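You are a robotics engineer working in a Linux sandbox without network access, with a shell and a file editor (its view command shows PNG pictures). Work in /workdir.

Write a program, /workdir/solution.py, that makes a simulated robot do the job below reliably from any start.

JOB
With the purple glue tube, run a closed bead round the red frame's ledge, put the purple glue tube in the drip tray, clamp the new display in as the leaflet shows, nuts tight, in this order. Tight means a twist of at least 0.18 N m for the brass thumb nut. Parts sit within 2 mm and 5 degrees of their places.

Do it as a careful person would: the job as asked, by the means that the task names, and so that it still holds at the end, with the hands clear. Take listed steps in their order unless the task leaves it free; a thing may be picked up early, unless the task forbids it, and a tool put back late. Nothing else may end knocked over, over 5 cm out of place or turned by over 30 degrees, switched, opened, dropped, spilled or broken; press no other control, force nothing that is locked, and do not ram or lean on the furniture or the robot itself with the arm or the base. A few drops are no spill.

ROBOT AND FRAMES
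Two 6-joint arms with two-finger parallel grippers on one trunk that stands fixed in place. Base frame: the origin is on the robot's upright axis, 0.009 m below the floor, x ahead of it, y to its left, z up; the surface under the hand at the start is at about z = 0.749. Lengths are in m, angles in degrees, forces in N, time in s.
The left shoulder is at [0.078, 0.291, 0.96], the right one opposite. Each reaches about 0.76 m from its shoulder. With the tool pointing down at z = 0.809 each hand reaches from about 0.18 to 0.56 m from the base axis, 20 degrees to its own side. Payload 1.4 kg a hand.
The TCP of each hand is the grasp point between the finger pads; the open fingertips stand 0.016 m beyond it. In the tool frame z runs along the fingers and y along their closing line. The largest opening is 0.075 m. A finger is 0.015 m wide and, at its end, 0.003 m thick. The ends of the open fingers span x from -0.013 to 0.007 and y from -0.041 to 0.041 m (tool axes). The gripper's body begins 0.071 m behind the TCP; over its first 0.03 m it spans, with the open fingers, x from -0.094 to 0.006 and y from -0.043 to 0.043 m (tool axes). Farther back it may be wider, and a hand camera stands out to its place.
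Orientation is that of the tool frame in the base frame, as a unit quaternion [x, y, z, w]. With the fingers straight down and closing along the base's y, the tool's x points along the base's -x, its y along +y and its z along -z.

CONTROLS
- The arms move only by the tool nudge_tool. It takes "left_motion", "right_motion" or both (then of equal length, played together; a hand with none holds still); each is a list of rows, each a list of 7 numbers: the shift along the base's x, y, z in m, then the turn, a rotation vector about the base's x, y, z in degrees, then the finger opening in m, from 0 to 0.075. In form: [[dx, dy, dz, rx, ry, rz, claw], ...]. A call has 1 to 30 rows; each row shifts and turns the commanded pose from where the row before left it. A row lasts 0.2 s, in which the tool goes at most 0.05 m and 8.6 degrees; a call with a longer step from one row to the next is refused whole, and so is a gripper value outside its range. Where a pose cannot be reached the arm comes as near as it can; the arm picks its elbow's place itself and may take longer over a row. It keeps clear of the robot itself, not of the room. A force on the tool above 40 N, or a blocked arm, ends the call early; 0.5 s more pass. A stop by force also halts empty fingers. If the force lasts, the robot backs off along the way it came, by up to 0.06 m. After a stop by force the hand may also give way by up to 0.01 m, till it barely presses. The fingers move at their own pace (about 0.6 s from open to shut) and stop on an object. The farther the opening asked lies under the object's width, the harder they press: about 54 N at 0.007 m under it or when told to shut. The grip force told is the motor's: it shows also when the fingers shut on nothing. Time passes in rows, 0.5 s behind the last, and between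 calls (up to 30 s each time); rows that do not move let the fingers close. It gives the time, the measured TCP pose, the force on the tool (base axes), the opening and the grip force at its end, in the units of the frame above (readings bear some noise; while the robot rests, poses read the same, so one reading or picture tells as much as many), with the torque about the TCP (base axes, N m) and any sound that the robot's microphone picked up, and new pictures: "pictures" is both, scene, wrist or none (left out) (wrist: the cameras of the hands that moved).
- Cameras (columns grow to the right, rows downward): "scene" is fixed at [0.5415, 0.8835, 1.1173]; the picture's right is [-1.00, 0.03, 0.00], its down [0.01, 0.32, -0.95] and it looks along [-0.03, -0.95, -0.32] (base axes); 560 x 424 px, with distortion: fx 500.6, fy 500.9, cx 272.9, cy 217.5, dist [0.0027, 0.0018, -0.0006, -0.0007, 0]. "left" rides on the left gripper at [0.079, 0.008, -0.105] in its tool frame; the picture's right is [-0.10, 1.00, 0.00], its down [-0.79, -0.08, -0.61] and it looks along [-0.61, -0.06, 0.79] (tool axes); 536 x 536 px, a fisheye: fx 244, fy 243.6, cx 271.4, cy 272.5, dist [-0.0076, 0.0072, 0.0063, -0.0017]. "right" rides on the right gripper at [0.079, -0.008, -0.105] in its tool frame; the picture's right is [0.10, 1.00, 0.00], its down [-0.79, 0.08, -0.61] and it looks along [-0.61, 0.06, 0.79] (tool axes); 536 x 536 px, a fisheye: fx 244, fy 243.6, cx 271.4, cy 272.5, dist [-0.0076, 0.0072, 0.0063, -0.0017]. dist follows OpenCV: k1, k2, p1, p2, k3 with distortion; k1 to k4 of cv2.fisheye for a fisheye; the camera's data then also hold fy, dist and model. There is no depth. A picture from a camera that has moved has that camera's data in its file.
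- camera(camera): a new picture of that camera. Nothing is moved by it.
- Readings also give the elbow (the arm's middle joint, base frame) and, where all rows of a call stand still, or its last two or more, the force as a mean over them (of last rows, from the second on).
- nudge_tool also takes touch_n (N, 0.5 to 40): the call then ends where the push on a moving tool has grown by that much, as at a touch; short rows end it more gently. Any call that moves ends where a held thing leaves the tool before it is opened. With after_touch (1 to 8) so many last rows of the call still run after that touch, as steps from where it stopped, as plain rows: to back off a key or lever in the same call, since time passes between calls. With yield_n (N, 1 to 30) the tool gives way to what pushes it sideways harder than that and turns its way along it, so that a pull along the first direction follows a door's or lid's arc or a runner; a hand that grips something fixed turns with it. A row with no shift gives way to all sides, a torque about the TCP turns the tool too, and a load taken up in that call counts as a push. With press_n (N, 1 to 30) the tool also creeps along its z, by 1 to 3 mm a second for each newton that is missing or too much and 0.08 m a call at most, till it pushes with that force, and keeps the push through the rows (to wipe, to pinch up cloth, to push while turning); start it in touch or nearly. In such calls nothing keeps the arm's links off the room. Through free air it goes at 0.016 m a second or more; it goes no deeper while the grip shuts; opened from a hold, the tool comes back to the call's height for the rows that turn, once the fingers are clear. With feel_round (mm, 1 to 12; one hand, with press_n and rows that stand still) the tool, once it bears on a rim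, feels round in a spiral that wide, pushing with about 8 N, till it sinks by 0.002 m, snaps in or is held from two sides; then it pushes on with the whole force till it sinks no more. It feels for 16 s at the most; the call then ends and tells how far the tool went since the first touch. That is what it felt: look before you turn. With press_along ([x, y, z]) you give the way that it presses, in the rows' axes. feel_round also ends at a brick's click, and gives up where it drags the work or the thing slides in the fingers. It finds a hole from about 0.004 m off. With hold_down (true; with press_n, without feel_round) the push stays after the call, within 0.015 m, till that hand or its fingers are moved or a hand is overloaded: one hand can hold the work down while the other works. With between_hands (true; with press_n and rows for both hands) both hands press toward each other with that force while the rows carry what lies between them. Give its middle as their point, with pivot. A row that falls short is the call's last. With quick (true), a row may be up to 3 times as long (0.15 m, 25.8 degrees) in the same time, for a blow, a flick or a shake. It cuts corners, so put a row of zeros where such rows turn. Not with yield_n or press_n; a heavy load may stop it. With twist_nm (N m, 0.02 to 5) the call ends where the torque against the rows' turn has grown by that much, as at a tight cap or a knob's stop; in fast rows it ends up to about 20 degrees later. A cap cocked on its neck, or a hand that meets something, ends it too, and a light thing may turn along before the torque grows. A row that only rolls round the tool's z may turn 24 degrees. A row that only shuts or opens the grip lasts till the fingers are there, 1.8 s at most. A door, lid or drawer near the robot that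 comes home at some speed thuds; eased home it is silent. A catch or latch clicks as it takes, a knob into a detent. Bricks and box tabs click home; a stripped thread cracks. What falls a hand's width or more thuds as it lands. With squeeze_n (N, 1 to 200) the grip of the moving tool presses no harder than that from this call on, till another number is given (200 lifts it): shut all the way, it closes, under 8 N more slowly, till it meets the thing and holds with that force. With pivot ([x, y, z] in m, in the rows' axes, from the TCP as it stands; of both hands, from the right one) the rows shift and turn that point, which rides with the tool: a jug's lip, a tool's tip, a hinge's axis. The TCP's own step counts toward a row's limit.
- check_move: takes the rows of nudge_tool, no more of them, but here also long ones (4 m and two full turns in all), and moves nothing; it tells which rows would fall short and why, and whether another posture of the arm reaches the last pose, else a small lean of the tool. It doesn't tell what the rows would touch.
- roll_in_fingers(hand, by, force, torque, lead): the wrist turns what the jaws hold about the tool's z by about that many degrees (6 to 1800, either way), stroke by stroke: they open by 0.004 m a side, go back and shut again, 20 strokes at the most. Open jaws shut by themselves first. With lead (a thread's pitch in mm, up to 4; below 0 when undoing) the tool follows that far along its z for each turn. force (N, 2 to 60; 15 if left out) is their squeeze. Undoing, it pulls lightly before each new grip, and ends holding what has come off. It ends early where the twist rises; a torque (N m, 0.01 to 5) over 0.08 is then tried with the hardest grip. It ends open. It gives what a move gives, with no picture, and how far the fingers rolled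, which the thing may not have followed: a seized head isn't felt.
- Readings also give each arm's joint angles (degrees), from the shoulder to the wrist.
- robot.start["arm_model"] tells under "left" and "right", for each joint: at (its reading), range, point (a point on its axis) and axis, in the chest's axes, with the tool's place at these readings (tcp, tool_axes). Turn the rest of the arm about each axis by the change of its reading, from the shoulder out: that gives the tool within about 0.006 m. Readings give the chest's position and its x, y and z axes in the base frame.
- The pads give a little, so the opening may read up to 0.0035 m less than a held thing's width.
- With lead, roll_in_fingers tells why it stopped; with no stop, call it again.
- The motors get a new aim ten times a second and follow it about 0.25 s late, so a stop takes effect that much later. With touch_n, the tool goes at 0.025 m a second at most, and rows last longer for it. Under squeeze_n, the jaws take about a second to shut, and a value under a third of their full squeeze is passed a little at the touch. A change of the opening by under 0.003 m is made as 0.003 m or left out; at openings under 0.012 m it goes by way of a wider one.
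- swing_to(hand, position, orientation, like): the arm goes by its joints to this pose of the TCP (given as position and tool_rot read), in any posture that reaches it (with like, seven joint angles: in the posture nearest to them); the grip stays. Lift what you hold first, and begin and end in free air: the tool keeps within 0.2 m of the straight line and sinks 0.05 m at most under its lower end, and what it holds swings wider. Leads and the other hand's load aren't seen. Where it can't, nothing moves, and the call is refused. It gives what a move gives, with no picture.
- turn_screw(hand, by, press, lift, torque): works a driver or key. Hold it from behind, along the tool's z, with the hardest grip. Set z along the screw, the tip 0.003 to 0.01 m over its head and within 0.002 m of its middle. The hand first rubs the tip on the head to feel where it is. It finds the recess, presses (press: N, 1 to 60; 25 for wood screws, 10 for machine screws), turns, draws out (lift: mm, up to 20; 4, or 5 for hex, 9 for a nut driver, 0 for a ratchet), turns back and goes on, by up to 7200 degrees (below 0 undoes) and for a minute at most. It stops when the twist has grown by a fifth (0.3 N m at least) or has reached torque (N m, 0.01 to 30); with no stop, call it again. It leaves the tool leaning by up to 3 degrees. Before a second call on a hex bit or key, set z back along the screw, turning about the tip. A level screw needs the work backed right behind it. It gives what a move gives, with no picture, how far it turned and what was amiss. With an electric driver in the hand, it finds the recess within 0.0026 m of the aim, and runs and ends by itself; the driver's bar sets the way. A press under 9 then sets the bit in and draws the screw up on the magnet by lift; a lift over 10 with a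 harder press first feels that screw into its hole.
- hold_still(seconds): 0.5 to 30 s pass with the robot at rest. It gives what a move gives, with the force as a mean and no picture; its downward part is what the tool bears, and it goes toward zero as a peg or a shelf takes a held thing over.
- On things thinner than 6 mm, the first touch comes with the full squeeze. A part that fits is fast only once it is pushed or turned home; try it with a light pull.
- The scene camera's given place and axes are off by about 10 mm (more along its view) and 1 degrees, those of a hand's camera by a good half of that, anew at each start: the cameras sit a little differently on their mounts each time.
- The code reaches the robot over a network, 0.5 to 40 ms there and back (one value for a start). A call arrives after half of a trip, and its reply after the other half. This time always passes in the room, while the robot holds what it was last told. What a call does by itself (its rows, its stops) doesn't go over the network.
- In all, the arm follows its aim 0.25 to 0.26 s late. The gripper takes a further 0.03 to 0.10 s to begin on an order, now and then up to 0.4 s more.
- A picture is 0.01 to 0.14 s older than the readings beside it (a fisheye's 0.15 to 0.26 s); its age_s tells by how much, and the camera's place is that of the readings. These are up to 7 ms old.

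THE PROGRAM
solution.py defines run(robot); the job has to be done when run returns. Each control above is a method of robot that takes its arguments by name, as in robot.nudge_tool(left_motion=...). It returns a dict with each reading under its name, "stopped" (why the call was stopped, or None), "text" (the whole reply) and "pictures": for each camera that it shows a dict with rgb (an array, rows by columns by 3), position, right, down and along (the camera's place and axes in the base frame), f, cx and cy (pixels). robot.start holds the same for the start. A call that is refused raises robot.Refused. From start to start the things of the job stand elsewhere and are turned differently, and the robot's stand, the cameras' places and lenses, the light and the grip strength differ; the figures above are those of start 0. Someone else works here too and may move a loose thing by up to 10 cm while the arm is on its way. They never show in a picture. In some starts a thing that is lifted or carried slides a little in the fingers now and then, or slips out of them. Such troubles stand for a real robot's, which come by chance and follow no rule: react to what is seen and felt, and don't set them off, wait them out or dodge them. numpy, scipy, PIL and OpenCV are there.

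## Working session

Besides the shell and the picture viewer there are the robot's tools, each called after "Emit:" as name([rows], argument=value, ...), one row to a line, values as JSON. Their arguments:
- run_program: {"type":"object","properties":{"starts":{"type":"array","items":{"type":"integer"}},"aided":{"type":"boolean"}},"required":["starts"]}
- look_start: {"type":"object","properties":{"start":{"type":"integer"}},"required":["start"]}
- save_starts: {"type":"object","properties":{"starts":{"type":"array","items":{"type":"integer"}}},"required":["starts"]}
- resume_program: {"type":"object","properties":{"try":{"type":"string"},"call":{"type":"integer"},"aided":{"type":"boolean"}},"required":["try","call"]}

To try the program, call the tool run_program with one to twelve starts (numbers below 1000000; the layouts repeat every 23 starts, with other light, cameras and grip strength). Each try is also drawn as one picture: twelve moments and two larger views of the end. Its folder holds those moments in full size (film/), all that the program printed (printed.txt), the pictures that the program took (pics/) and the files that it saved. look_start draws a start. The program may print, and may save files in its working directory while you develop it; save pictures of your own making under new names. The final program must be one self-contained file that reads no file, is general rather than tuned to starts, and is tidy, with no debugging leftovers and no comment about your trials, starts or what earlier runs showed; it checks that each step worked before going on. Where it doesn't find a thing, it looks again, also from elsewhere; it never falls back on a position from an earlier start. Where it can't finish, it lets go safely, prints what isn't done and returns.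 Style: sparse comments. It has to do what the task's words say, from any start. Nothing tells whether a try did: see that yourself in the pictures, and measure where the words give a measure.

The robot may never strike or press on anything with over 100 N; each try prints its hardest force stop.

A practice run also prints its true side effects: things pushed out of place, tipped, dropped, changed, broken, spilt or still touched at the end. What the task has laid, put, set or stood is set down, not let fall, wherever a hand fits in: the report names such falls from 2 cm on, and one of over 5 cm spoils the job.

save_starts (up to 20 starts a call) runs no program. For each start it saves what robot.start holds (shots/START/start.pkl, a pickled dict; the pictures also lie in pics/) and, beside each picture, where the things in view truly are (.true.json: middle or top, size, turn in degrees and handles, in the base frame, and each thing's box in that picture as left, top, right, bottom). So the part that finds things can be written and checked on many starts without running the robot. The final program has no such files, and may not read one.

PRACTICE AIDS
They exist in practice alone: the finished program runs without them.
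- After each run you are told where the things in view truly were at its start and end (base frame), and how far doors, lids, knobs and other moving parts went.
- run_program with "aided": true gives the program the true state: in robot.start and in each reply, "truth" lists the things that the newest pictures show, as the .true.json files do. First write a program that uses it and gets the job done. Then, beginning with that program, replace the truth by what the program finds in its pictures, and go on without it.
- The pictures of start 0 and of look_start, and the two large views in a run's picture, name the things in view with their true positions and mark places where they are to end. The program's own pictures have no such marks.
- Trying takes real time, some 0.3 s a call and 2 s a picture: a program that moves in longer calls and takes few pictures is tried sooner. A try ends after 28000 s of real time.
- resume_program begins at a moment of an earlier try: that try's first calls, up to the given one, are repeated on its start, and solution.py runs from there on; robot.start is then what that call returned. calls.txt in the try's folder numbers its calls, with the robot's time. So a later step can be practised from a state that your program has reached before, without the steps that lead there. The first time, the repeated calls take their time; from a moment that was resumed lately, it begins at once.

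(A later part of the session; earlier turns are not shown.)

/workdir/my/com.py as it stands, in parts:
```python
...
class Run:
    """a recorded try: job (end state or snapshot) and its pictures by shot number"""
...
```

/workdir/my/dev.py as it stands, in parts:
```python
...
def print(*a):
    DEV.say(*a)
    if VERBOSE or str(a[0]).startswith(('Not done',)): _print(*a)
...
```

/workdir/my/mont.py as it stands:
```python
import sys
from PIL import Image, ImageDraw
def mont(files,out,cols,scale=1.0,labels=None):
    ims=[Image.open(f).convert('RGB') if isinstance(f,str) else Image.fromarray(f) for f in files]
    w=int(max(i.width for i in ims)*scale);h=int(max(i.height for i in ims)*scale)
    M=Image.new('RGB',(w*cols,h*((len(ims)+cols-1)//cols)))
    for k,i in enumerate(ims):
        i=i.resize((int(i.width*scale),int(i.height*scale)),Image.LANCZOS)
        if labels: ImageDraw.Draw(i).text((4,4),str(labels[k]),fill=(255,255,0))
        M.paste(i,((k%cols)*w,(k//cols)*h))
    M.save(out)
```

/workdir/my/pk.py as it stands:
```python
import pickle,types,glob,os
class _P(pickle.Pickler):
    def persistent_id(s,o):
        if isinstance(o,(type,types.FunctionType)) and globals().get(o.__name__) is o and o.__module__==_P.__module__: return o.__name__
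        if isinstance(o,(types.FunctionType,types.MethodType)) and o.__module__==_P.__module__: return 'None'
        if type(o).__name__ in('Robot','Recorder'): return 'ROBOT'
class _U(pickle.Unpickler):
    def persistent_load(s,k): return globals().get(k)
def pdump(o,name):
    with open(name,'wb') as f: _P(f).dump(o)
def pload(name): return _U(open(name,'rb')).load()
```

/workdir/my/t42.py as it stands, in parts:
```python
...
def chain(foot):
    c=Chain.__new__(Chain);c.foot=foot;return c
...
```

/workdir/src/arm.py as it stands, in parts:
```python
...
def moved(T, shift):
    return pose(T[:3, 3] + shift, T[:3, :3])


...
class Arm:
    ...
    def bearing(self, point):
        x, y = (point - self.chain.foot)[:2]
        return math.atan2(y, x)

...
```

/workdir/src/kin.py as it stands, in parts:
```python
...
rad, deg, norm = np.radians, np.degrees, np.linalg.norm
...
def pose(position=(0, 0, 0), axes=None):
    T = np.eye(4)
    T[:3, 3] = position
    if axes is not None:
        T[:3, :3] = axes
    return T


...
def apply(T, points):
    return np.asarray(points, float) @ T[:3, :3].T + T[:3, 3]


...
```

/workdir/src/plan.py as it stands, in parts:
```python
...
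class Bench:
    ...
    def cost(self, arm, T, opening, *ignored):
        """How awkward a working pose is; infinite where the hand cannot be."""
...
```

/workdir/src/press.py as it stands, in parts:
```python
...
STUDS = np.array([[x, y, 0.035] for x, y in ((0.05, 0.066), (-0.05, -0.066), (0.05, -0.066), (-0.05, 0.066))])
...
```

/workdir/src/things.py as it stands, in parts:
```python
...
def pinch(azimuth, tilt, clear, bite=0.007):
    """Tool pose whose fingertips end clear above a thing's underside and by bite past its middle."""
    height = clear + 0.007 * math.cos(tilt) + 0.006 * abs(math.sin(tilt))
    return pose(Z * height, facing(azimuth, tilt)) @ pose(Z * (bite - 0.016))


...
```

```bash
cd /workdir && cat src/kin.py src/cam.py src/fit.py src/parts.py src/press.py; cat my/dev.py my/mk.sh
```

```text
import contextlib
import copy
import functools
import itertools
import math
import operator

import cv2
import numpy as np
from scipy import ndimage
from scipy.optimize import least_squares
from scipy.spatial import ConvexHull
from scipy.spatial.distance import cdist
from scipy.spatial.transform import Rotation

rad, deg, norm = np.radians, np.degrees, np.linalg.norm
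first, counted = operator.itemgetter(0), operator.attrgetter("count")
X, Y, Z = np.eye(3)
MM = 1e-3


# ---------------------------------------------------------------- geometry

def rot(vector):
    return cv2.Rodrigues(np.asarray(vector, float))[0]


def rotvec(matrix):
    return Rotation.from_matrix(matrix[:3, :3]).as_rotvec()


def pose(position=(0, 0, 0), axes=None):
    T = np.eye(4)
    T[:3, 3] = position
    if axes is not None:
        T[:3, :3] = axes
    return T


def inv(T):
    return pose(-T[:3, :3].T @ T[:3, 3], T[:3, :3].T)


def apply(T, points):
    return np.asarray(points, float) @ T[:3, :3].T + T[:3, 3]


def unit(v):
    v = np.asarray(v, float)
    return v / norm(v, axis=-1, keepdims=True)


def metric(spread):
    return np.r_[np.multiply(spread[:3], MM), rad(spread[3:])]


def wrap(angle, period=2 * np.pi):
    return (angle + period / 2) % period - period / 2


# -------------------------------------------------------------- kinematics

class Chain:
    """Closed-form kinematics of one arm: yaw, three pitches, wrist yaw, roll."""

    SHOULDER, UPPER, FORE, FORE_UP, WRIST, HAND, CRANK = 0.02, 0.264, 0.245, 0.06, 0.074, 0.1662, 0.044
    TOOL = np.array([[0.0, 0, 1], [0, 1, 0], [-1, 0, 0]])
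    LOW = rad([-140, -80, -72, -86, -86, -116])
    HIGH = rad([140, 112, 80, 86, 86, 116])

    def __init__(self, side, start):
        self.side = side
        self.sign = np.array([-1, 1, 1, 1, 1, -1] if side == "left" else [1, 1, 1, 1, -1, 1])
        points = start["arm_model"][side]["point"]
        self.foot = np.array([*points[0][:2], points[1][2]]) + start["chest position"]

    def joints(self, reply):
        told = np.delete(reply[self.side + "_joint angles"], 2) - [0, 0, 90, 0, 90, 0]
        return rad(told) * self.sign

    def links(self, q):
        R = rot(Z * q[0])
        shoulder = self.foot + R[:, 0] * self.SHOULDER
        R = R @ rot(Y * q[1])
        elbow = shoulder + R[:, 2] * self.UPPER
        R = R @ rot(Y * q[2])
        wrist = elbow + R @ [self.FORE, 0, self.FORE_UP]
        R = R @ rot(Y * q[3])
        knuckle = wrist + R[:, 0] * self.WRIST
        R = R @ rot(Z * q[4]) @ rot(X * q[5])
        return [shoulder, elbow, wrist, knuckle], pose(knuckle + R @ [self.HAND, 0, -self.CRANK], R @ self.TOOL)

    def forward(self, q):
        return self.links(q)[1]

    def inverse(self, T):
        w = T[:3, 3] - self.HAND * T[:3, 2] - self.CRANK * T[:3, 0] - self.foot
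        yaw = math.atan2(w[1], w[0])
        M = rot(-Z * yaw) @ T[:3, :3] @ self.TOOL.T
        pitch = math.atan2(-M[2, 0], M[0, 0])
        r = math.hypot(w[0], w[1]) - self.SHOULDER - self.WRIST * math.cos(pitch)
        h = w[2] + self.WRIST * math.sin(pitch)
        fore = math.hypot(self.FORE, self.FORE_UP)
        c = (r * r + h * h - self.UPPER ** 2 - fore ** 2) / (2 * self.UPPER * fore)
        if abs(c) > 1:
            return None
        bend = math.acos(c)
        lift = math.atan2(r, h) - math.atan2(fore * math.sin(bend), self.UPPER + fore * c)
        elbow = bend - math.atan2(self.FORE, self.FORE_UP)
        return np.array([yaw, lift, elbow, pitch - lift - elbow,
                         math.asin(np.clip(M[1, 0], -1, 1)), math.atan2(-M[1, 2], M[1, 1])])


# ----------------------------------------------------------------- cameras

class View:
    """One picture with its lens and the camera's pose."""

    def __init__(self, picture):
        self.rgb = np.asarray(picture["rgb"], np.float32)
        axes = np.array([picture["right"], picture["down"], picture["along"]], float).T
        self.pose = pose(picture["position"], rot(rotvec(axes)))
        self.focal = np.array([picture["f"], picture.get("fy", picture["f"])])
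        self.centre = np.array([picture["cx"], picture["cy"]])
        self.dist = np.asarray(picture.get("dist", np.zeros(5)), float)
        self.fisheye = picture.get("model") == "fisheye"
        h, w = self.rgb.shape[:2]
        self.usable = np.zeros((h, w), np.uint8)
        self.usable[2:-2, 2:-2] = 1
        if self.fisheye:
            rows, cols = np.mgrid[:h, :w]
            self.usable[np.hypot(cols - self.centre[0], rows - self.centre[1]) > w / 2 - 3] = 0

    def _bend(self, t):
        k = self.dist
        if self.fisheye:
            return 1 + t ** 2 * (k[0] + t ** 2 * (k[1] + t ** 2 * (k[2] + t ** 2 * k[3])))
        return 1 + t ** 2 * (k[0] + t ** 2 * k[1])

    def project(self, p):
        p = np.asarray(p, float)
        r = np.hypot(p[..., 0], p[..., 1]) + 1e-12
        t = np.minimum(np.arctan2(r, p[..., 2]), 1.4)
        if not self.fisheye:
            t = np.tan(t)
        return p[..., :2] * (t * self._bend(t) / r)[..., None] * self.focal + self.centre

    def pixel(self, points):
        return self.project(apply(inv(self.pose), points))

    def ray(self, pixels):
        m = (np.asarray(pixels, float) - self.centre) / self.focal
        t = r = norm(m, axis=-1, keepdims=True) + 1e-12
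        for _ in range(4):
            t = r / self._bend(t)
        if not self.fisheye:
            t = np.arctan(t)
        return np.concatenate([m / r * np.sin(t), np.cos(t)], -1)

    def sample(self, image, pixels, how=cv2.INTER_LINEAR):
        uv = np.asarray(pixels, np.float32)
        flat = uv.reshape(-1, uv.shape[-2], 2)
        return cv2.remap(image, flat, None, how).reshape(uv.shape[:-1] + image.shape[2:])

    def sees(self, pixels):
        return self.sample(self.usable, pixels, cv2.INTER_NEAREST) > 0

    def within(self, T):
        """The same view, placed in the frame T."""
        view = copy.copy(self)
        view.pose = inv(T) @ self.pose
        return view

    def without(self, T, solids):
        """The same view less the pixels that convex solids at pose T cover."""
        view = copy.copy(self)
        view.usable = self.usable.copy()
        for solid in solids:
            points = apply(inv(self.pose) @ T, ((solid[:, None] + solid) / 2).reshape(-1, 3))
            points = points[points[:, 2] > 0]
            if len(points) > 2:
                hull = cv2.convexHull(np.round(self.project(points)).astype(np.int32))
                cv2.fillConvexPoly(view.usable, hull, 0)
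                cv2.polylines(view.usable, [hull], True, 0, 4)
        return view


# ------------------------------------------------------------ edge fitting

LIGHT = np.array([0.33, 0.34, 0.33])
GREEN = np.array([-0.6, 1.0, -0.4])
RED = np.array([1.0, -0.6, -0.4])
WARM = np.array([1.0, 0.0, -1.0])
STEP, RIDGE, EITHER = range(3)
EDGE = np.dtype([("at", float, 3), ("along", float, 3), ("out", float, 3),
                 ("tint", float, 3), ("kind", int), ("drop", float)])


def strand(points, out, tint, kind=STEP, drop=0.0, spacing=0.002):
    """Edge samples along a polyline; tint is the colour that grows toward out.

    Where the wall under the edge faces the camera, the outline lies lower by drop."""
    points = np.asarray(points, float)
    legs = np.diff(points, axis=0)
    marks = np.r_[0, np.cumsum(norm(legs, axis=1))]
    count = max(1, round(marks[-1] / spacing))
    stations = (np.arange(count) + 0.5) * marks[-1] / count
    leg = np.searchsorted(marks, stations) - 1
    edges = np.zeros(count, EDGE)
    edges["along"] = unit(legs[leg])
    edges["at"] = points[leg] + edges["along"] * (stations - marks[leg])[:, None]
    edges["out"] = np.cross(edges["along"], Z) if out is None else out
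    edges["tint"], edges["kind"], edges["drop"] = tint, kind, drop
    return edges


def loop(points, tint, **style):
    return strand([*points, points[0]], None, tint, **style)


def rounded(half_x, half_y, z=0.0, radius=0.0, centre=(0, 0)):
    points = []
    for k, (sx, sy) in enumerate([(1, 1), (-1, 1), (-1, -1), (1, -1)]):
        for a in (k + np.linspace(0, 1, 5 if radius else 1)) * np.pi / 2:
            points.append([centre[0] + sx * (half_x - radius) + radius * math.cos(a),
                           centre[1] + sy * (half_y - radius) + radius * math.sin(a), z])
    return np.array(points)


def circle(radius, z=0.0, centre=(0, 0), count=32):
    a = np.arange(count) * 2 * np.pi / count
    return np.c_[centre[0] + radius * np.cos(a), centre[1] + radius * np.sin(a), np.full(count, z)]


def outline(solid, eye, tint, **style):
    """Edge samples along the silhouette of a convex solid, seen from eye."""
    ahead = unit(solid.mean(0) - eye)
    right = unit(np.cross(ahead, [0.01, 0.02, 1]))
    rays = solid - eye
    flat = np.c_[rays @ right, rays @ np.cross(ahead, right)] / (rays @ ahead)[:, None]
    hull = solid[cv2.convexHull(flat.astype(np.float32), returnPoints=False).ravel()]
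    edges = loop(hull, tint, **style)
    edges["out"] = unit(np.cross(edges["along"], edges["at"] - eye))
    return edges


def toward(edges, eye, least=0.25):
    return edges[(unit((eye - edges["at"]) * [1, 1, 0]) * edges["out"]).sum(1) > least]


class Match:
    """Where the edges of a model at pose T (in the camera's frame) show in a picture."""

    def __init__(self, view, T, edges, reach, least=1.2):
        eye = inv(T)[:3, 3]
        if callable(edges):
            edges = edges(eye)
        facing = ((eye - edges["at"]) * edges["out"]).sum(1) > 0
        points = edges["at"] - np.outer(edges["drop"] * facing, Z)
        uv = view.project(apply(T, points))
        along = unit(view.project(apply(T, points + 1e-4 * edges["along"])) - uv + 1e-12)
        normal = along[:, ::-1] * [1, -1]
        outward = view.project(apply(T, points + 1e-4 * edges["out"])) - uv
        normal *= np.where((normal * outward).sum(1) < 0, -1, 1)[:, None]
        offsets = np.arange(-reach - 3, reach + 3.1, 0.5)
        scan = uv[:, None] + normal[:, None] * offsets[:, None]
        colour = sum(view.sample(view.rgb, scan + k * along[:, None]) for k in (-1.2, 0, 1.2)) / 3
        profile = (colour * edges["tint"][:, None]).sum(2)
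        slope = 2 * ndimage.gaussian_filter1d(profile, 1.6, order=1, mode="nearest")
        crest = -4 * ndimage.gaussian_filter1d(profile - profile.mean(1, keepdims=True), 2.4, order=2, mode="nearest")
        change = 1.2 * norm(ndimage.gaussian_filter1d(colour, 1.6, axis=1, order=1, mode="nearest"), axis=2)
        response = np.choose(edges["kind"][:, None], [slope, crest, change])
        before, middle, after = response[:, :-2], response[:, 1:-1], response[:, 2:]
        peak = (middle >= before) & (middle > after) & (middle > least) & (abs(offsets[1:-1]) <= reach)
        peak &= view.sees(scan[:, 1:-1])
        score = np.where(peak, np.sqrt(abs(middle)) * np.exp(-0.5 * (offsets[1:-1] / reach) ** 2), 0)
        pick = np.arange(len(edges)), score.argmax(1)
        shift = 0.25 * (before[pick] - after[pick]) / np.minimum(before[pick] - 2 * middle[pick] + after[pick], -1e-6)
        self.view = view
        self.visible = view.sees(uv)
        self.found = self.visible & (score[pick] > 0)
        self.points, self.normal = points[self.found], normal[self.found]
        self.pixels = (uv + normal * (offsets[1:-1][pick[1]] + shift)[:, None])[self.found]
        self.weight = np.minimum(1, middle[pick][self.found] / (3 * least))

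    def errors(self, T):
        return ((self.view.project(apply(T, self.points)) - self.pixels) * self.normal).sum(1)


class Fit:
    """Pose of a model fitted to edges in one or more views.

    spread holds the prior's sigmas: three shifts (mm) and three turns (degrees) in the model's axes."""

    NOISE = 0.8

    def __init__(self, views, edges, guess, spread, reaches=(6, 3, 2), prior=None):
        prior = guess if prior is None else prior
        scale = metric(spread)
        offset = inv(prior) @ guess
        x = np.r_[offset[:3, 3], rotvec(offset)] / scale
        eyes = [inv(view.pose) for view in views]

        def placed(x):
            return prior @ pose(x[:3] * scale[:3], rot(x[3:] * scale[3:]))

        def errors(x):
            T = placed(x)
            return np.concatenate([m.errors(eye @ T) for m, eye in zip(self.matches, eyes)])

        for reach in reaches:
            self.matches = [Match(view, eye @ placed(x), edges, reach) for view, eye in zip(views, eyes)]
            trust = np.concatenate([m.weight for m in self.matches]) / self.NOISE ** 2
            for width in (1.0, 0.5, 0.3, 0.2):
                e = errors(x)
                J = np.stack([(errors(x + 1e-3 * d) - e) / 1e-3 for d in np.eye(6)], 1)
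                w = trust / (1 + (e / (width * reach + 0.2)) ** 2) ** 2
                H = J.T @ (J * w[:, None]) + np.eye(6)
                x = x - np.linalg.solve(H, J.T @ (w * e) + x)
        e = errors(x)
        self.pose = placed(x)
        self.cover = np.linalg.inv(H) * np.outer(scale, scale)
        self.count = int((abs(e) < 0.9).sum())
        self.support = self.count / max(1, sum(m.visible.sum() for m in self.matches))


def shifted(edges, T):
    edges = edges.copy()
    edges["at"] = apply(T, edges["at"])
    for name in ("along", "out"):
        edges[name] = edges[name] @ T[:3, :3].T
    return edges


# --------------------------------------------------------------- the parts

def drum(*rows, centre=(0, 0)):
    return np.concatenate([circle(radius, z, centre) for z, radius in rows]) * MM


ORANGE = np.array([0.8, -0.3, -0.5])
BRASS = np.array([0.9, -0.1, -0.8])
DISPLAY_SOLID = np.r_[rounded(34, 76.5, 0, 8), rounded(34, 76.5, 3, 8)] * MM
DISPLAY_EDGES = np.concatenate([
    loop(rounded(33.86, 76.43, 3, 7.94) * MM, (1, 0, 0), drop=0.0025, spacing=0.003),
    loop(np.array([[11, 57.86, 3], [0, 70.56, 3], [-11, 57.86, 3]]) * MM, -RED)])
PAD_SOLID = box((-28, 28), (-72, 72), (0, 8)) * MM
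SHEET = box((-62, 62), (-84, 84), (0, 8)) * MM
KNOB = drum((17.6, 12.1), (19.6, 14.8), (32.4, 14.8), (34.4, 13))
SHEET_EDGES = np.concatenate([loop(rounded(61.9, 83.8, 8) * MM, LIGHT, kind=EITHER, drop=0.0075, spacing=0.003),
                              *(loop(circle(0.00386, 0.008, stud), LIGHT, kind=EITHER) for stud in STUDS)])
NUT_SOLID = drum((3.7, 12.2), (4.7, 12.55), (13, 12.55), (14, 12.25))
NUT_HUB = drum((0.2, 7.9), (3.7, 7.9))
NUT_FACES = [np.concatenate([loop(circle(0.01235, rim), -BRASS, spacing=0.0015), loop(circle(0.0029, hole), BRASS, spacing=0.001)])
             for rim, hole in ((0.004, 0), (0.0137, 0.014))]


def pad_edges(eye, half_width):
    shape, top = (loop(rounded(half_width, 71.83, 8) * MM, -ORANGE, drop=drop, spacing=0.003) for drop in (0.0075, 0))
    return np.concatenate([shape, top[((eye - top["at"]) * top["out"]).sum(1) > 0.25 * abs(eye[2])]])


def plate_edges(eye):
    return np.concatenate([SHEET_EDGES, outline(KNOB, eye, LIGHT)])


def nut_edges(eye):
    steep = unit(eye - 0.009 * Z)[2]
    wall, hub = outline(NUT_SOLID, eye, -BRASS), outline(NUT_HUB, eye, -BRASS, spacing=0.001)
    behind = (wall["at"][:, 2] - 0.009) * np.sign(steep) < 0.003
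    head = np.concatenate([NUT_FACES[int(steep > 0)], wall[behind & (abs(steep) < 0.85)]])
    if abs(steep) > 0.5:
        return head
    beside = (abs(head["at"] @ unit(np.cross(Z, eye))) > 0.006) | (head["at"][:, 2] > 0.005)
    return np.concatenate([head[beside], hub[hub["at"][:, 2] < 0.001]])


TRAY_EDGES = loop(rounded(109.8, 42.3, 17, 12) * MM, np.array([-0.7, 0.85, -0.5]), spacing=0.005)
STAND_FOOT = drum((0, 35), (4, 35))
STAND_CUP = drum((5, 19.5), (62, 19.5))


def stand_edges(eye):
    cup = outline(STAND_CUP, eye, GREEN, spacing=0.003)
    return np.concatenate([outline(STAND_FOOT, eye, GREEN, spacing=0.003), cup[abs(cup["at"][:, 2] - 0.045) < 0.016],
                           loop(circle(0.017, 0.062), LIGHT, spacing=0.003)])


# --------------------------------------------------------------- the press

LEDGE_Z = 0.00593
TABLE_Z = -0.012
STUDS = np.array([[x, y, 0.035] for x, y in ((0.05, 0.066), (-0.05, -0.066), (0.05, -0.066), (-0.05, 0.066))])
PIN = np.r_[circle(2.95, -32, count=16), circle(2.95, -1, count=16), circle(2.1, 0, count=16)] * MM


def patch(xs, ys):
    return box(xs, ys, [LEDGE_Z / MM])[[3, 1, 0, 2]] * MM


BASE_EDGES = np.concatenate([
    loop(rounded(65.63, 111.45) * MM, np.array([-0.5, 0.65, -0.5]), drop=0.0009, spacing=0.0035),
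    strand(np.array([[8.74, 87.74, 0], [0, 98.04, 0], [-8.74, 87.74, 0]]) * MM, None, -RED, spacing=0.0026)])
RIM = loop(rounded(35.07, 77.89, 6.83, 7.94) * MM, RED, kind=RIDGE, spacing=0.0035)
FRAME_EDGES = np.concatenate([
    RIM,
    loop(patch((-28.84, 28.8), (-56.83, -9.15)), LIGHT, spacing=0.0026),
    strand(patch((14.14, 27.55), (-70.21, -57.34))[[1, 2, 3, 0]], None, LIGHT, spacing=0.003),
    strand(patch((-28.5, -10.58), (3.6, 31.47))[[2, 3, 0, 1]], None, LIGHT, spacing=0.0026)])
PRESS_EDGES = np.concatenate([BASE_EDGES, FRAME_EDGES])


def stud_edges(eye, stud):
    edges = outline(PIN + stud, eye, LIGHT, kind=EITHER)
    return edges[edges["at"][:, 2] > 0.005]
import time,sys,os
START=int((os.getcwd().split('start')+['-1'])[1])
np.set_printoptions(precision=1,suppress=True,linewidth=170)
class DEV:
    shots=0;tries=3;job=None;f=None
    @staticmethod
    def say(*a):
        if DEV.f is None: DEV.f=open('detail.txt','w')
        _print(f'[{DEV.shots}]',*a,file=DEV.f,flush=True)
    @staticmethod
    def tell(job,what,thing,fit,ref=None):
        ref=thing.pose if ref is None else ref
        rel=gap(np.eye(4),inv(job.press.pose)@fit.pose)/metric(np.ones(6))
        DEV.say(what,thing.name,fit.count,f'{fit.support:.2f}',fit.good,'d',gap(ref,fit.pose)/metric(np.ones(6)),'at',rel,'col',np.round(np.percentile(getattr(thing,'shares',[]),[25,50])*100) if len(getattr(thing,'shares',[])) else '',DEV.err(job,thing,fit.pose))
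    @staticmethod
    def err(job,thing,T):
        key={'glue tube':('purple',.0765),'display':('new display',.0015),'rubber pad':('rubber',.004),'press plate':('clear',.0172),'thumb nut':('nut',.007),'drip tray':('drip tray',.009)}.get(thing.name)
        a=max(job.arms,key=lambda a:a.reply['clock']);tr=getattr(a,'truth',None) or []
        if not key or getattr(job,'true',None) is None: return ''
        p=apply(inv(job.press.pose)@T,Z*key[1])
        c=[apply(inv(job.true),t['centre']) for t in tr if key[0] in t['name'] and 'centre' in t]
        return 'ERR '+str(min((p-x for x in c),key=norm)*1000) if c else ''
_print=print
def print(*a):
    DEV.say(*a)
    if VERBOSE or str(a[0]).startswith(('Not done',)): _print(*a)
def run(robot):
    if FROM:
        job=pload(f'/workdir/runs/{FROM}.pkl');DEV.shots=job.shots
        for a in job.arms: a.robot=robot
    else:
        job=Job(robot);job.k=0
        if globals().get('SHORT'): job.dry=[0,1,30,31]
        if 'truth' in robot.start:
            f=[t for t in robot.start['truth'] if t['name']=='red frame'][0];job.true=pose(np.array(f['centre'])-[0,0,.004],rot(Z*rad(f['yaw']+180)))
    line_=[]
    if START in globals().get('DROP',{}):
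        dose=Job.dose;job.dry=list(range(DROP[START]-1,DROP[START]+8));done=[]
        def drop(self,arm,station,yaw):
            if station==DROP[START] and not done:
                done.append(1);arm.load=None;arm.grip(.04,4);self.tube.lost=True;raise Setback('test drop')
            dose(self,arm,station,yaw)
        Job.dose=drop;globals()['LAST']=2
    if globals().get('SHORT'): Job.gaps=lambda *a:[]
    try:
        if 'EXP' in globals(): return EXP(job)
        for k,(name,step) in enumerate(job.steps()):
            if k<job.k or k in SKIP: continue
            if k>LAST: break
            ok=job.attempt(step);t=max(a.reply['clock'] for a in job.arms)
            line_.append(f'{k}:{t:.1f}');DEV.say('== step',k,name,ok,t,'cpu',round(time.process_time()))
            if not ok: print('Not done:',name);break
            job.k=k+1;job.shots=DEV.shots;pdump(job,f's{k}.pkl')
        else:
            for a in job.arms: job.park(a)
    except Exception as e:
        import traceback;DEV.say(traceback.format_exc());_print('CRASH',repr(e)[:80])
    finally:
        pdump(job,'end.pkl');_print(' '.join(line_),'pics',DEV.shots,'cpu',round(time.process_time()))
#!/bin/bash
# usage: mk.sh "FROM='031_start21/s0';SKIP=();LAST=99;VERBOSE=1"
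cd /workdir; (cat src/{kin,cam,fit,grip,arm,press,tube,parts,scan,things,plan,look,hands,job}.py my/pk.py my/dev.py; echo "FROM=None;SKIP=();LAST=99;VERBOSE=0"; echo "$1") > solution.py
```

```bash
cd /workdir && cat my/s.sh my/d.sh my/e.sh; for s in 12 14; do echo == $s; grep -E "check press|Setback|>>" runs/042_start$s/detail.txt | head -20; done; grep -h "check press" runs/04[0-2]*/detail.txt
```

```text
#!/bin/bash
# compact story of a run: s.sh RUN [shot] [more exclude]
/workdir/my/d.sh $1 ${2:-19} "anchor|refit.*True|measure|frame |route|bring|align|${3:-zzzz}" | sed -E 's/gauge nut ([0-9]+ [0-9.]+)( False)?.* at \[[^ ]+ [^ ]+ ([^ ]+) .*ERR.* ([^ ]+)\]/gauge \1\2 z\3 e\4/' | awk '{if($2=="stroke"||$2=="gauge"){$1="";sub(/stroke [0-9]/,"|");printf "%s",$0;o=1}else{if(o)print "";o=0;print}}' | cut -c1-420
#!/bin/bash
# d.sh RUN [from-shot] [exclude regex]
awk -v a=${2:-19} '{n=substr($1,2)+0; if(n>=a || $1 !~ /^\[/) print}' /workdir/runs/$1/detail.txt | grep -vE "${3:-zzzz}" | sed -e 's/  */ /g; s/\[ /[/g; s/ \]/]/g; s/ col / /; s/\. / /g; s/ True / /; s/glue //; s/thumb //; s/rubber //; s/press plate/plate/' | cut -c1-170
#!/bin/bash
# e.sh RUN from to [exclude]
/workdir/my/d.sh $1 $2 "${4:-zzzz}" | awk -v b=$3 '{n=substr($1,2)+0; if(n<=b) print}' | sed -E 's/ \[[0-9]+ [0-9.]+\] ERR/ ERR/' | cut -c1-135
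== 12
[98] Setback: the press plate caught on the studs.
[120] check press plate [-1.1  0.1  2.8 -0.2 -0.   0.2]
[120] Setback: the press plate does not sit right.
[141] check press plate [-0.2 -0.1 -0.4 -0.1 -0.   0. ]
[158] Setback: the thumb nut missed its stud.
[168] Setback: the thumb nut missed its stud.
[178] Setback: the thumb nut missed its stud.
[188] Setback: the thumb nut missed its stud.
== 14
[89] check press plate [-0.4 -0.6  1.9 -0.9 -0.2 -0.2]
[89] Setback: the press plate does not sit right.
[114] check press plate [-1.  -1.   2.5 -0.3 -0.4  0. ]
[114] Setback: the press plate does not sit right.
[131] check press plate [-0.1 -0.  -0.4  0.3 -0.2 -0.1]
[83] check press plate [ 0.9  1.2  2.6 -0.  -0.2  0. ]
[98] check press plate [ 0.9 -1.   3.   0.  -0.1 -0.1]
[113] check press plate [ 0.8 -0.4  0.7 -0.1  0.3 -0.1]
[90] check press plate [-0.4 -0.   2.1 -1.2  0.1 -0.1]
[91] check press plate [-1.4  0.   2.3 -0.1  0.3  0.1]
[98] check press plate [-1.2  0.3  2.3 -0.1  0.3  0.1]
[105] check press plate [-1.2 -0.5 -0.2  0.  -0.1 -0.2]
[94] check press plate [-0.3 -0.4 -0.6 -0.1 -0.1  0.3]
[120] check press plate [-1.1  0.1  2.8 -0.2 -0.   0.2]
[141] check press plate [-0.2 -0.1 -0.4 -0.1 -0.   0. ]
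[87] check press plate [ 0.   0.  -0.3 -0.  -0.4 -0. ]
[89] check press plate [-0.4 -0.6  1.9 -0.9 -0.2 -0.2]
[114] check press plate [-1.  -1.   2.5 -0.3 -0.4  0. ]
[131] check press plate [-0.1 -0.  -0.4  0.3 -0.2 -0.1]
[87] check press plate [-0.6 -0.1 -0.6 -0.   0.1 -0. ]
[99] check press plate [-0.3 -0.7 -0.6 -0.2 -0.3  0.1]
[83] check press plate [ 0.2 -0.1 -0.  -0.  -0.2  0.1]
```

```bash
cd /workdir && my/e.sh 042_start14 68 131 "anchor|frame |route|choose|bring|gripped"; my/e.sh 042_start12 86 141 "anchor|frame |route|choose|bring|gripped"
```

```text
[69] measure2 plate 437 0.95 d [-0.1 0.3 -0.3 -0.1 0.2 0.] at [1.2 2.5 54.4 0.3 0.1 -179.8] ERR [-0.6 0.2 -0.4]
[71] measure4 plate 426 0.94 d [-0 0 -0.1 -0 -0.1 -0.] at [1.3 0.4 43.7 -0.8 -0.5 180.] ERR [-0.8 0 -1.1]
[73] measure6 plate 424 0.94 d [0 0 -0 -0 -0 -0.] at [-0.7 -0 37.1 0.3 -0 180.] ERR [-0.7 1 -0.7]
[73] align [1.5 -0.2 0.9 -0.1 -0.3 0.]
[75] measure8 plate 416 0.93 d [0 0 -0 0 0 -0.] at [0.1 0 38.5 -0 0.1 -180.] ERR [-1 0.9 -0.3]
[75] align [-0.3 -0 -0.5 -0.1 -0 -0.]
[77] measure8 plate 418 0.94 d [0 0 -0 -0 0 -0.] at [-0.7 -0.2 27.4 1 0.5 180.] ERR [-0.7 0.9 -0.4]
[79] measure8 plate 407 0.92 d [0 -0 0.1 0.1 0.1 -0.] at [0.4 0.6 21.3 1.1 0.5 180.] ERR [-0.4 0.5 -0.5]
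[81] measure8 plate 387 0.89 d [0.1 -0 0 0.1 0 -0.] at [0.6 0.6 18.6 0.6 0.1 180.] ERR [-0.3 0.5 -1.2]
[83] measure8 plate 368 0.83 d [0.1 -0 -0 0.1 0 0.] at [0.6 0.5 17.8 0.8 0.1 180.] ERR [-0.2 0.4 -1.]
[85] measure8 plate 382 0.87 d [0.1 0 -0 0.2 -0.1 0.] at [0.7 0.5 17.7 0.6 -0.3 180.] ERR [-0.2 0.3 -1.1]
[87] measure8 plate 391 0.90 d [0.1 0.1 0.1 0.3 -0.2 -0.] at [0.7 0.7 17.6 0.4 -0.8 180.] ERR [-0.2 0.4 -1.2]
[89] refit plate 461 0.83 d [0.5 0.6 1.9 0.9 0 -0.2] at [0.4 0.6 17.4 0.2 -1.4 179.8] ERR [-0.6 0.2 -0.4]
[89] check plate [-0.4 -0.6 1.9 -0.9 -0.2 -0.2]
[89] Setback: the plate does not sit right.
[90] refit plate 224 0.74 d [3 -4.7 2.9 0.1 -0.7 0.2] at [4.1 -3.5 20.3 -0.8 -1.7 180.] ERR [2.9 -4 2.5]
[91] refit plate 250 0.87 d [-2.4 4.9 -3.4 0.1 0.5 -0.2] at [0.9 0.9 16.9 -0.1 -1.8 179.7] ERR [-0.1 0.5 -0.9]
[92] refit plate 248 0.90 d [0 0.3 0.9 0.1 -0.2 0.1] at [0.9 1.2 17.8 -0.4 -2 179.9] ERR [-0.2 0.7 0.]
[94] measure2 plate 429 0.94 d [0.1 0.2 -0.8 -0.2 0.1 0.] at [-0.6 1.2 54 -0.2 -0.2 -179.7] ERR [-0.5 0.3 -0.8]
[96] measure4 plate 412 0.89 d [-0.1 -0 0 -0 0 0.] at [1.3 1.3 45 0.6 0.4 -179.8] ERR [-0.7 0 -0.8]
[98] measure6 plate 435 0.94 d [-0 -0 -0 -0 -0 -0.] at [-0.4 -0.2 37.1 0.6 0.5 179.9] ERR [-0.4 0.9 -0.7]
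[98] align [0.9 0.2 0.9 0.4 -0.6 0.2]
[100] measure8 plate 438 0.95 d [-0 -0 0 0 -0 0.] at [-0.3 -0 37.3 0.5 0.5 180.] ERR [-0.1 0 -0.5]
[100] align [0.6 0 0.7 0.4 -0.6 0.1]
[102] measure8 plate 421 0.92 d [-0 -0 0 -0 -0 -0.] at [0.1 0.1 29.1 1 0.7 179.9] ERR [-0.7 0.1 -0.7]
[104] measure8 plate 420 0.91 d [0 -0 0 -0 -0 -0.] at [0.2 0.1 22.4 -0.3 -0.5 -180.] ERR [-0.7 0 -0.4]
[106] measure8 plate 411 0.90 d [-0 -0 0 0.1 -0 0.] at [1 0.6 18.4 -0.3 -0.4 -180.] ERR [0.1 0.6 -0.4]
[108] measure8 plate 403 0.88 d [-0 -0 0 -0 -0.1 -0.] at [1.1 0.9 18.3 -0.2 -0.2 -179.9] ERR [-0.9 0.7 -0.5]
[110] measure8 plate 403 0.88 d [-0 0 0.1 0 -0.1 0.] at [1.1 0.9 18.3 -0.2 -0.2 -179.9] ERR [-0.9 0.7 -0.5]
[112] measure8 plate 407 0.89 d [-0 0 0 0 -0.1 -0.] at [1 1 18.3 -0.3 -0.2 -179.9] ERR [-0.8 -0.2 -0.5]
[114] refit plate 520 0.91 d [1.1 0.8 2.5 0.4 0.3 0.] at [1 1 18 -0.6 0.5 -180.] ERR [-0.9 0.7 -0.8]
[114] check plate [-1 -1 2.5 -0.3 -0.4 0.]
[114] Setback: the plate does not sit right.
[115] refit plate 245 0.81 d [2.3 -3.1 3.2 -0.1 -0.2 0.] at [3.8 -1.7 21.2 -0.3 0.4 -180.] ERR [1.9 -2.1 2.4]
[116] refit plate 255 0.89 d [-2.5 3.5 -2.8 0.1 0.3 -0.2] at [0.7 1.3 18.4 0.8 -0.5 179.8] ERR [-1.1 0.9 -0.4]
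[117] refit plate 247 0.89 d [-0.1 0.1 0.6 -0 -0.1 0.2] at [0.6 1.4 19 -0.6 0.5 -180.] ERR [-1.2 1.1 0.2]
[119] measure2 plate 432 0.92 d [0 0.1 -3.3 -0.5 -0.2 -0.1] at [1.7 -0.1 48.5 -0.6 0.6 180.] ERR [-0.5 0.7 -1.3]
[121] measure4 plate 439 0.94 d [-0 0 0.1 -0.1 0 -0.] at [3.6 0.9 46 -0.9 -0.1 179.9] ERR [-0.5 0.4 -0.9]
[123] measure6 plate 437 0.93 d [0 0 -0 -0 -0 -0.] at [0.1 0.1 37.4 -1 -0.5 -179.9] ERR [-0.7 0.1 -0.4]
[123] align [-0.2 -0.2 0.6 0.3 -1 -0.3]
[125] measure8 plate 441 0.95 d [0 0 0 0 -0 -0.] at [0.7 0.7 29.9 -0.5 -0.2 -179.9] ERR [-0.2 0.6 -0.9]
[127] measure8 plate 409 0.88 d [0 0 0 -0 -0 -0.] at [-0.3 -0 22.4 0.7 0.6 179.9] ERR [-0.1 0.1 -0.4]
[129] measure8 plate 373 0.80 d [0 -0 0.1 0.1 -0 -0.] at [0.1 0.2 15.8 1.1 0.7 180.] ERR [-0.7 0.2 -1.]
[131] refit plate 475 0.83 d [0.1 0 -0.4 -0.2 0.3 -0.1] at [0.1 0 15.1 0.4 0.4 179.9] ERR [0.1 0.1 -0.7]
[131] check plate [-0.1 -0 -0.4 0.3 -0.2 -0.1]
[131] == step 5 the plate over the studs 874.5 cpu 63
[86] measure8 plate 419 0.89 d [-0 0 0 0 -0 0.] at [-0.2 -0.1 37 0.1 0.3 180.] ERR [-0.1 -1 -0.8]
[86] align [0.5 0.1 1 0.2 -0.1 0.1]
[88] measure8 plate 405 0.86 d [0 0 0 0 0 0.] at [1.8 1.5 36.1 0.7 0.5 -180.] ERR [-0.1 -0.8 -0.7]
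[90] measure2 plate 412 0.87 d [-0.2 -0.4 0 -0.6 0 0.3] at [2.8 2.7 35.8 0.8 0 -179.9] ERR [0 -0.7 -0.]
[92] measure2 plate 427 0.91 d [-0.2 -1.4 0.1 -1.9 0.6 1.] at [4.9 6.2 35.3 0.2 -0.2 -179.] ERR [-0.4 -0.5 -0.5]
[94] measure2 plate 396 0.84 d [-0 -0.9 0.2 -1.8 0 0.6] at [4.7 7.3 36 1 -0 -179.] ERR [-0.6 -0.3 -0.8]
[96] measure2 plate 383 0.82 d [-0.1 -1 -0 -1.9 0.2 0.7] at [4 8 36 1.1 -0.1 -178.8] ERR [-0.2 -0.5 -0.8]
[98] measure2 plate 389 0.83 d [-0.1 -1.4 0.1 -2.7 0.2 0.5] at [4.5 9.1 36.1 1.3 -0.1 -178.8] ERR [-0.6 -0.5 -0.7]
[98] Setback: the plate caught on the studs.
[100] measure2 plate 423 0.89 d [-0.4 0.5 -0 0.8 -0.3 0.2] at [-1.1 0.4 53.5 -0.3 1.4 -179.9] ERR [-0.9 -0.9 -0.3]
[102] measure4 plate 413 0.88 d [0.1 -0 -0 0 0 -0.] at [2 2.1 48.5 -0.2 -0.9 179.8] ERR [-0.8 -0.5 -0.3]
[104] measure6 plate 403 0.86 d [0.2 -0 -0.1 -0 0 -0.] at [-0.2 -0.3 36.6 -0.8 -0.4 -179.9] ERR [-0.1 -0.2 -0.2]
[104] align [0.6 0.6 1.4 0.3 -0.8 -0.4]
[106] measure8 plate 404 0.85 d [0 -0.1 -0.1 -0 -0 -0.] at [0.1 0.3 37.5 0.8 0.1 179.9] ERR [-0.6 -0.8 -0.3]
[106] align [-0.3 -0.6 0.5 -0 -0.7 0.3]
[108] measure8 plate 404 0.86 d [0.2 -0.1 -0.1 -0 0 -0.] at [-0.2 -0.9 28.7 -0.5 -0.3 -180.] ERR [-0.1 -0.8 -0.1]
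[110] measure8 plate 358 0.76 d [0.2 -0.1 -0.1 0 0 0.1] at [0.5 -0.2 22.5 -0.7 -0.1 -179.9] ERR [-0.3 -1.3 -0.3]
[112] measure8 plate 374 0.80 d [0.1 0.1 -0 0 -0 0.1] at [0.6 -0.1 18.9 -0.8 0.1 -179.9] ERR [-0.1 -1.3 -0.9]
[114] measure8 plate 380 0.81 d [0.1 0.1 -0 0 -0 0.1] at [0.9 0.1 18.9 -0.9 0.3 -179.9] ERR [0.2 -1.1 -0.9]
[116] measure8 plate 343 0.73 d [0 0.1 0 -0 -0.1 0.] at [0.9 0.3 18.7 -0.8 0.6 -179.9] ERR [0.2 -0.9 -0.1]
[118] measure8 plate 364 0.77 d [-0.1 0 0 -0.1 -0 0.] at [1 0.3 18.7 -0.7 0.4 -179.8] ERR [0.3 -0.9 -0.1]
[120] refit plate 443 0.78 d [1.1 -0.2 2.8 0.2 -0 0.2] at [1.1 -0.1 18.3 -0 0.3 -179.8] ERR [0.2 -1.3 -0.5]
[120] check plate [-1.1 0.1 2.8 -0.2 -0 0.2]
[120] Setback: the plate does not sit right.
[121] refit plate 266 0.88 d [0.2 1.4 0.1 -0.5 -0.1 -0.2] at [1.1 1.3 18.4 -0.2 0.4 179.9] ERR [0.2 0.3 -0.4]
[122] refit plate 260 0.88 d [0.3 -0.6 1.2 0.3 -0.4 0.2] at [1.5 0.7 19.6 0.7 0.1 -179.9] ERR [0.5 -0.4 0.8]
[123] refit plate 255 0.90 d [-0.8 -0.2 -0.9 -0 0.1 0.] at [0.7 0.5 18.6 0.5 0.1 -179.9] ERR [-0.3 -0.7 -0.2]
[125] measure2 plate 439 0.92 d [0.3 -0.5 -0.4 -1.2 0.4 0.1] at [0.6 -0.6 52.3 -0.2 -1.6 -179.8] ERR [-0.4 -0.4 -0.5]
[127] measure4 plate 438 0.93 d [-0 0 0 0 0 0.] at [1.4 -3.3 48.4 -0.7 1.2 179.9] ERR [-0.1 -0.2 -0.4]
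[129] measure6 plate 440 0.93 d [0.1 0 -0.1 0.1 -0 0.] at [-0.1 0.7 37.2 0.4 -0.5 180.] ERR [0.1 -0.4 -0.6]
[129] align [0 -1.6 0.8 -0.5 -0.3 0.]
[131] measure8 plate 440 0.93 d [0 0 -0 0 -0 0.] at [-0.3 0.1 37.2 0.5 -0.4 180.] ERR [-0.2 0.1 -0.6]
[131] align [0.7 -0.4 0.8 -0.4 -0.4 0.1]
[133] measure8 plate 428 0.91 d [0 0 -0 0 -0 0.] at [0.7 -0.3 29.7 -0.6 0.5 -180.] ERR [-0.2 -0.5 -1.1]
[135] measure8 plate 414 0.88 d [0 0 -0 0.1 -0 0.] at [-0.7 0.4 20.1 -1 0.7 -179.9] ERR [-0.5 0.2 -0.7]
[137] measure8 plate 404 0.86 d [-0 0 0 0 -0 0.] at [0.8 -0.3 18.4 -1 0.7 -180.] ERR [-0 -0.5 -1.4]
[139] measure8 plate 415 0.88 d [-0 0 0.1 0.1 0 -0.] at [0.1 -0 15.9 -0.6 0.6 -180.] ERR [0.3 -0.1 -0.9]
[141] refit plate 477 0.84 d [0.2 0 -0.4 0.1 0 0.] at [0.2 0.1 15.1 -0 0.2 -180.] ERR [0.2 0 -0.7]
[141] check plate [-0.2 -0.1 -0.4 -0.1 -0 0.]
[141] == step 5 the plate over the studs 1033.5 cpu 67
```

```bash
cd /workdir && for s in 0 12 13 18 19; do echo == $s; grep -B4 "missed its stud" runs/042_start$s/detail.txt | grep -E "measure|nut at" | sed -e 's/  */ /g; s/\[ /[/g; s/ \]/]/g; s/thumb nut//' | sed -E 's/ d \[[^]]*\]//; s/col \[[^]]*\]//' | paste - - | cut -c1-170; done; echo; grep -h "nut at" runs/042_*/detail.txt | awk '{$1="";printf "%s;",$0}' | sed 's/nut at//g; s/  */ /g'
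```

```text
== 0
[154] measure8  70 0.78 True at [50.5 -65.5 33.3 -0. 0.4 106.1]  ERR [1.4 -0.2 -0.7]	[154] nut at [0.5 0.5 -1.7]
[204] measure8  73 0.60 True at [-46.5 65. 35.1 -1.4 0.4 74.4]  ERR [2.3 2. -0.9]	[204] nut at [3.3 -1.3 0.1]
[212] measure8  67 0.52 True at [-49. 65.7 33.2 0. -1.7 -15.6]  ERR [0.9 0.6 -0.9]	[212] nut at [1. -0.4 -1.8]
== 12
[158] measure8  74 0.69 True at [57.6 64.7 36.9 -0.2 -0.9 31.2]  ERR [-0.9 -0.9 0.9]	[158] nut at [7.4 -2.2 1.9]
[168] measure8  86 0.84 True at [50.1 65.8 35. -0.1 -0.1 30.9]  ERR [-0.2 -0.8 0.]	[168] nut at [0. -0.2 0.]
[178] measure8  81 0.82 True at [50.3 65.8 35. -0.2 0.4 30.4]  ERR [-0.9 -0.9 0.]	[178] nut at [0.3 -0.2 0.]
[188] measure8  80 0.75 True at [52.6 65.7 37. -0.4 -0.3 31.9]  ERR [-1.7 -1.4 1.]	[188] nut at [2.5 -0.6 2.]
== 13
[134] measure8  66 0.87 True at [50.9 -65.3 34.5 0.2 -0.8 91.1]  ERR [0.9 0.6 0.5]	[134] nut at [1. 0.7 -0.5]
== 18
[128] measure8  56 0.60 True at [-50.2 -65.7 33.8 1.9 -0.8 165.5]  ERR [-1.7 0.6 -0.2]	[128] nut at [-0.1 0.3 -1.2]
== 19
[98] measure8  126 0.85 True at [51.6 65.1 37.6 -0.5 -0.5 47.8]  ERR [-2.2 -3.8 1.6]	[98] nut at [1.8 -0.6 2.6]
[110] measure8  82 0.78 True at [52.6 65.2 37.3 -0.3 1.3 0.2]  ERR [-3.8 -1.3 1.3]	[110] nut at [2.7 -0.3 2.3]
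[122] measure8  77 0.75 True at [50. 66. 37.2 -0.4 1.9 -1.]  ERR [-3.4 -1. 1.2]	[122] nut at [-0. -0. 2.2]
[136] measure8  71 0.65 True at [50.4 66. 36.9 -0.3 0.5 1.4]  ERR [-3.1 -1. 0.9]	[136] nut at [0.4 0. 1.9]

 [ 0.3 -0.4 -5. ]; [-0.4 -0.3 -5.4]; [ 0.5 0.5 -1.7]; [ 0.7 0.5 -3.6]; [ 2.6 -2.5 0.2]; [ 3.3 -1.3 0.1]; [ 1. -0.4 -1.8]; [ 0.3 0.4 -5.2]; [ 7.4 -2.2 1.9]; [ 0. -0.2 0. ]; [ 0.3 -0.2 0. ]; [ 2.5 -0.6 2. ]; [-0.5 -0.6 -4.5]; [-0.5 -0.7 -5. ]; [ 1. 0.7 -0.5]; [ 0.1 -0.4 -4.2]; [-0.4 -0.2 -5.6]; [ 0.4 0. -2.5]; [-0.2 0.1 -4.9]; [-0.6 -0.2 -4.5]; [ 0.2 -0. -2.8]; [-0.1 0.6 -5.4]; [ 0.5 0.5 -5.3]; [ 1.1 0.3 -5.4]; [ 0.5 -0.4 -2.6]; [-0.1 0.3 -1.2]; [-1.6 1. -5.4]; [ 1.2 0.7 -6.7]; [ 0.3 0.6 -6.1]; [ 1.8 -0.6 2.6]; [ 2.7 -0.3 2.3]; [-0. -0. 2.2]; [0.4 0. 1.9];
```

```bash
cd /workdir && cat my/com.py | head -40; cat > my/sw.py <<'E'
import sys; sys.path.insert(0,'my')
from com import *
for name in sys.argv[1:]:
    job=Run(name,'end').job
    print(name,'press',job.press.pose[:3,3]*1000)
    for k in range(4):
        nut=job.nuts[0];p=apply(job.press.pose,STUDS[k]-Z*.008)
        nuts=[n for n in job.nuts if n.stud==k]
        nut=nuts[0] if nuts else nut
        out=[]
        for arm in job.arms:
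            if norm((p-arm.chain.foot)[:2])>min(norm((p-a.chain.foot)[:2]) for a in job.arms)+1e-6: continue
            for tilt in (0,10,20,30,40):
                row=''
                for turn in rad(np.arange(112,-113,-15)):
                    T=moved(pinch(arm.bearing(p)+turn,rad(tilt),.005),p);c=job.cost(arm,T,nut.gape,nut)
                    row+='.' if c==np.inf else str(min(9,int(2*c)))
                out.append(f'{tilt}:{row}')
            print(k,arm.side,round(norm((p-arm.chain.foot)[:2])*1000),*out)
E
python3 my/sw.py 042_start0 042_start17 042_start18 042_start14
```

```text
import pickle,sys
sys.path.insert(0,'/workdir/my')
from plot import *
from mont import mont
for f in ['kin','cam','fit','grip','arm','press','tube','parts','scan','things','plan','look','hands','job']: exec(open(f'/workdir/src/{f}.py').read())
exec(open('/workdir/my/pk.py').read())
np.set_printoptions(precision=2,suppress=True,linewidth=170)
def ortho(v,T,w,h,res,z=0,how=cv2.INTER_CUBIC):
    # T: object->camera ; columns = -y, rows = -x
    yy,xx=np.meshgrid(-np.arange(-w/2,w/2+res/2,res),-np.arange(-h/2,h/2+res/2,res))
    return np.clip(v.sample(v.rgb,v.project(apply(T,np.stack([xx,yy,xx*0+z],-1))),how),0,255)
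def load6(s):
    st,L=pickle.load(open(f'/workdir/runs/006_start{s}/log.pkl','rb'))
    V=[]
    for side in L:
        for l in L[side]:
            if l[0]=='view':
                v=View(l[2]['pictures'][side]);v.side=side;v.o=l[2];v.cmd=l[1];V.append(v)
    tr={t['name']:t for t in st['truth']}
    return st,V,tr
def draw(v,T,edges=None,m=None,s=3,box=None,gain=1.0,flip=True,pts=None):
    if edges is not None and m is None: m=Match(v,T,edges,2)
    if callable(edges): edges=edges(inv(T)[:3,3])
    uv=np.zeros((0,2))
    if edges is not None:
        eye=inv(T)[:3,3];facing=((eye-edges['at'])*edges['out']).sum(1)>0
        uv=v.project(apply(T,edges['at']-np.outer(edges['drop']*facing,Z)))
    uv2=v.project(apply(T,pts)) if pts is not None else np.zeros((0,2))
    if box is None: box=(0,0,v.rgb.shape[1],v.rgb.shape[0])
    elif np.isscalar(box):
        a=np.r_[uv,uv2];c=(a.min(0)+a.max(0))/2;x0,y0=np.clip(c-box/2,0,np.array(v.rgb.shape[1::-1])-box).astype(int);box=(x0,y0,x0+box,y0+box)
    x0,y0,x1,y1=box
    im=v.rgb*gain
    im=im+(v.usable==0)[...,None]*np.array([0,0,25],np.float32)
    im=cv2.resize(im[y0:y1,x0:x1],None,fx=s,fy=s,interpolation=cv2.INTER_CUBIC).clip(0,255).astype(np.uint8)
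    def dot(p,c,r=1): cv2.circle(im,tuple(int(a) for a in ((p-[x0,y0]+.5)*s-.5)*16),int(r*13),c,-1,cv2.LINE_AA,4)
    good=np.zeros(len(uv),bool)
    if m is not None and len(m.found)==len(uv): good[m.found]=abs(m.errors(T))<.9
    for p,g in zip(uv,good): dot(p,(0,255,255) if g else (255,0,255))
    for p in uv2: dot(p,(255,255,0),1.5)
042_start0 press [505.7   68.52 766.03]
0 left 530 0:35...........94 10:977666666666777 20:..421000000125. 30:..300000000015. 40:..300000000006.
1 left 487 0:100123455431100 10:200000000000000 20:700000000000000 30:.10000000000002 40:.40000000000009
2 right 573 0:............... 10:............... 20:............... 30:.....521126.... 40:....20000003...
3 left 433 0:100000000000000 10:200000000000000 20:600000000000000 30:.10000000000001 40:.20000000000006
042_start17 press [488.66  -5.6  754.01]
0 left 535 0:37............9 10:............... 20:..931100000126. 30:..810000000015. 40:..900000000005.
1 right 442 0:200000000000000 10:500000000000000 20:.00000000000000 30:.10000000000000 40:.70000000000002
2 right 531 0:45............6 10:999888888888899 20:..621000000125. 30:..510000000014. 40:..600000000004.
3 left 448 0:100000000000000 10:200000000000000 20:800000000000000 30:.10000000000001 40:.30000000000003
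042_start18 press [487.35 -27.59 765.42]
0 left 555 0:............... 10:............... 20:.....953347.... 30:....200000018.. 40:...6000000002..
1 right 427 0:200000000000111 10:500000000000110 20:.00000000000000 30:.20000000000000 40:.90001100000002
2 right 510 0:326..........93 10:954433333333444 20:..3100000000129 30:..300000000002. 40:..500000000002.
3 left 463 0:100011233321000 10:300000000000000 20:.00000000000000 30:.20000000000001 40:.90000000000004
042_start14 press [ 426.39 -127.8   772.67]
0 right 484 0:1012379..963110 10:300000000000000 20:.10000000000001 30:.20000000000003 40:.9000000000000.
1 right 327 0:100000000000000 10:200000000000000 20:.00000000000000 30:.10000000000001 40:.8000000000000.
2 right 417 0:100000000000000 10:300000000000000 20:.00000000000000 30:.10000000000001 40:.40000000000004
3 right 409 0:100000000000000 10:300000000000000 20:.00000000000000 30:.10000000000001 40:.40000000000004
```

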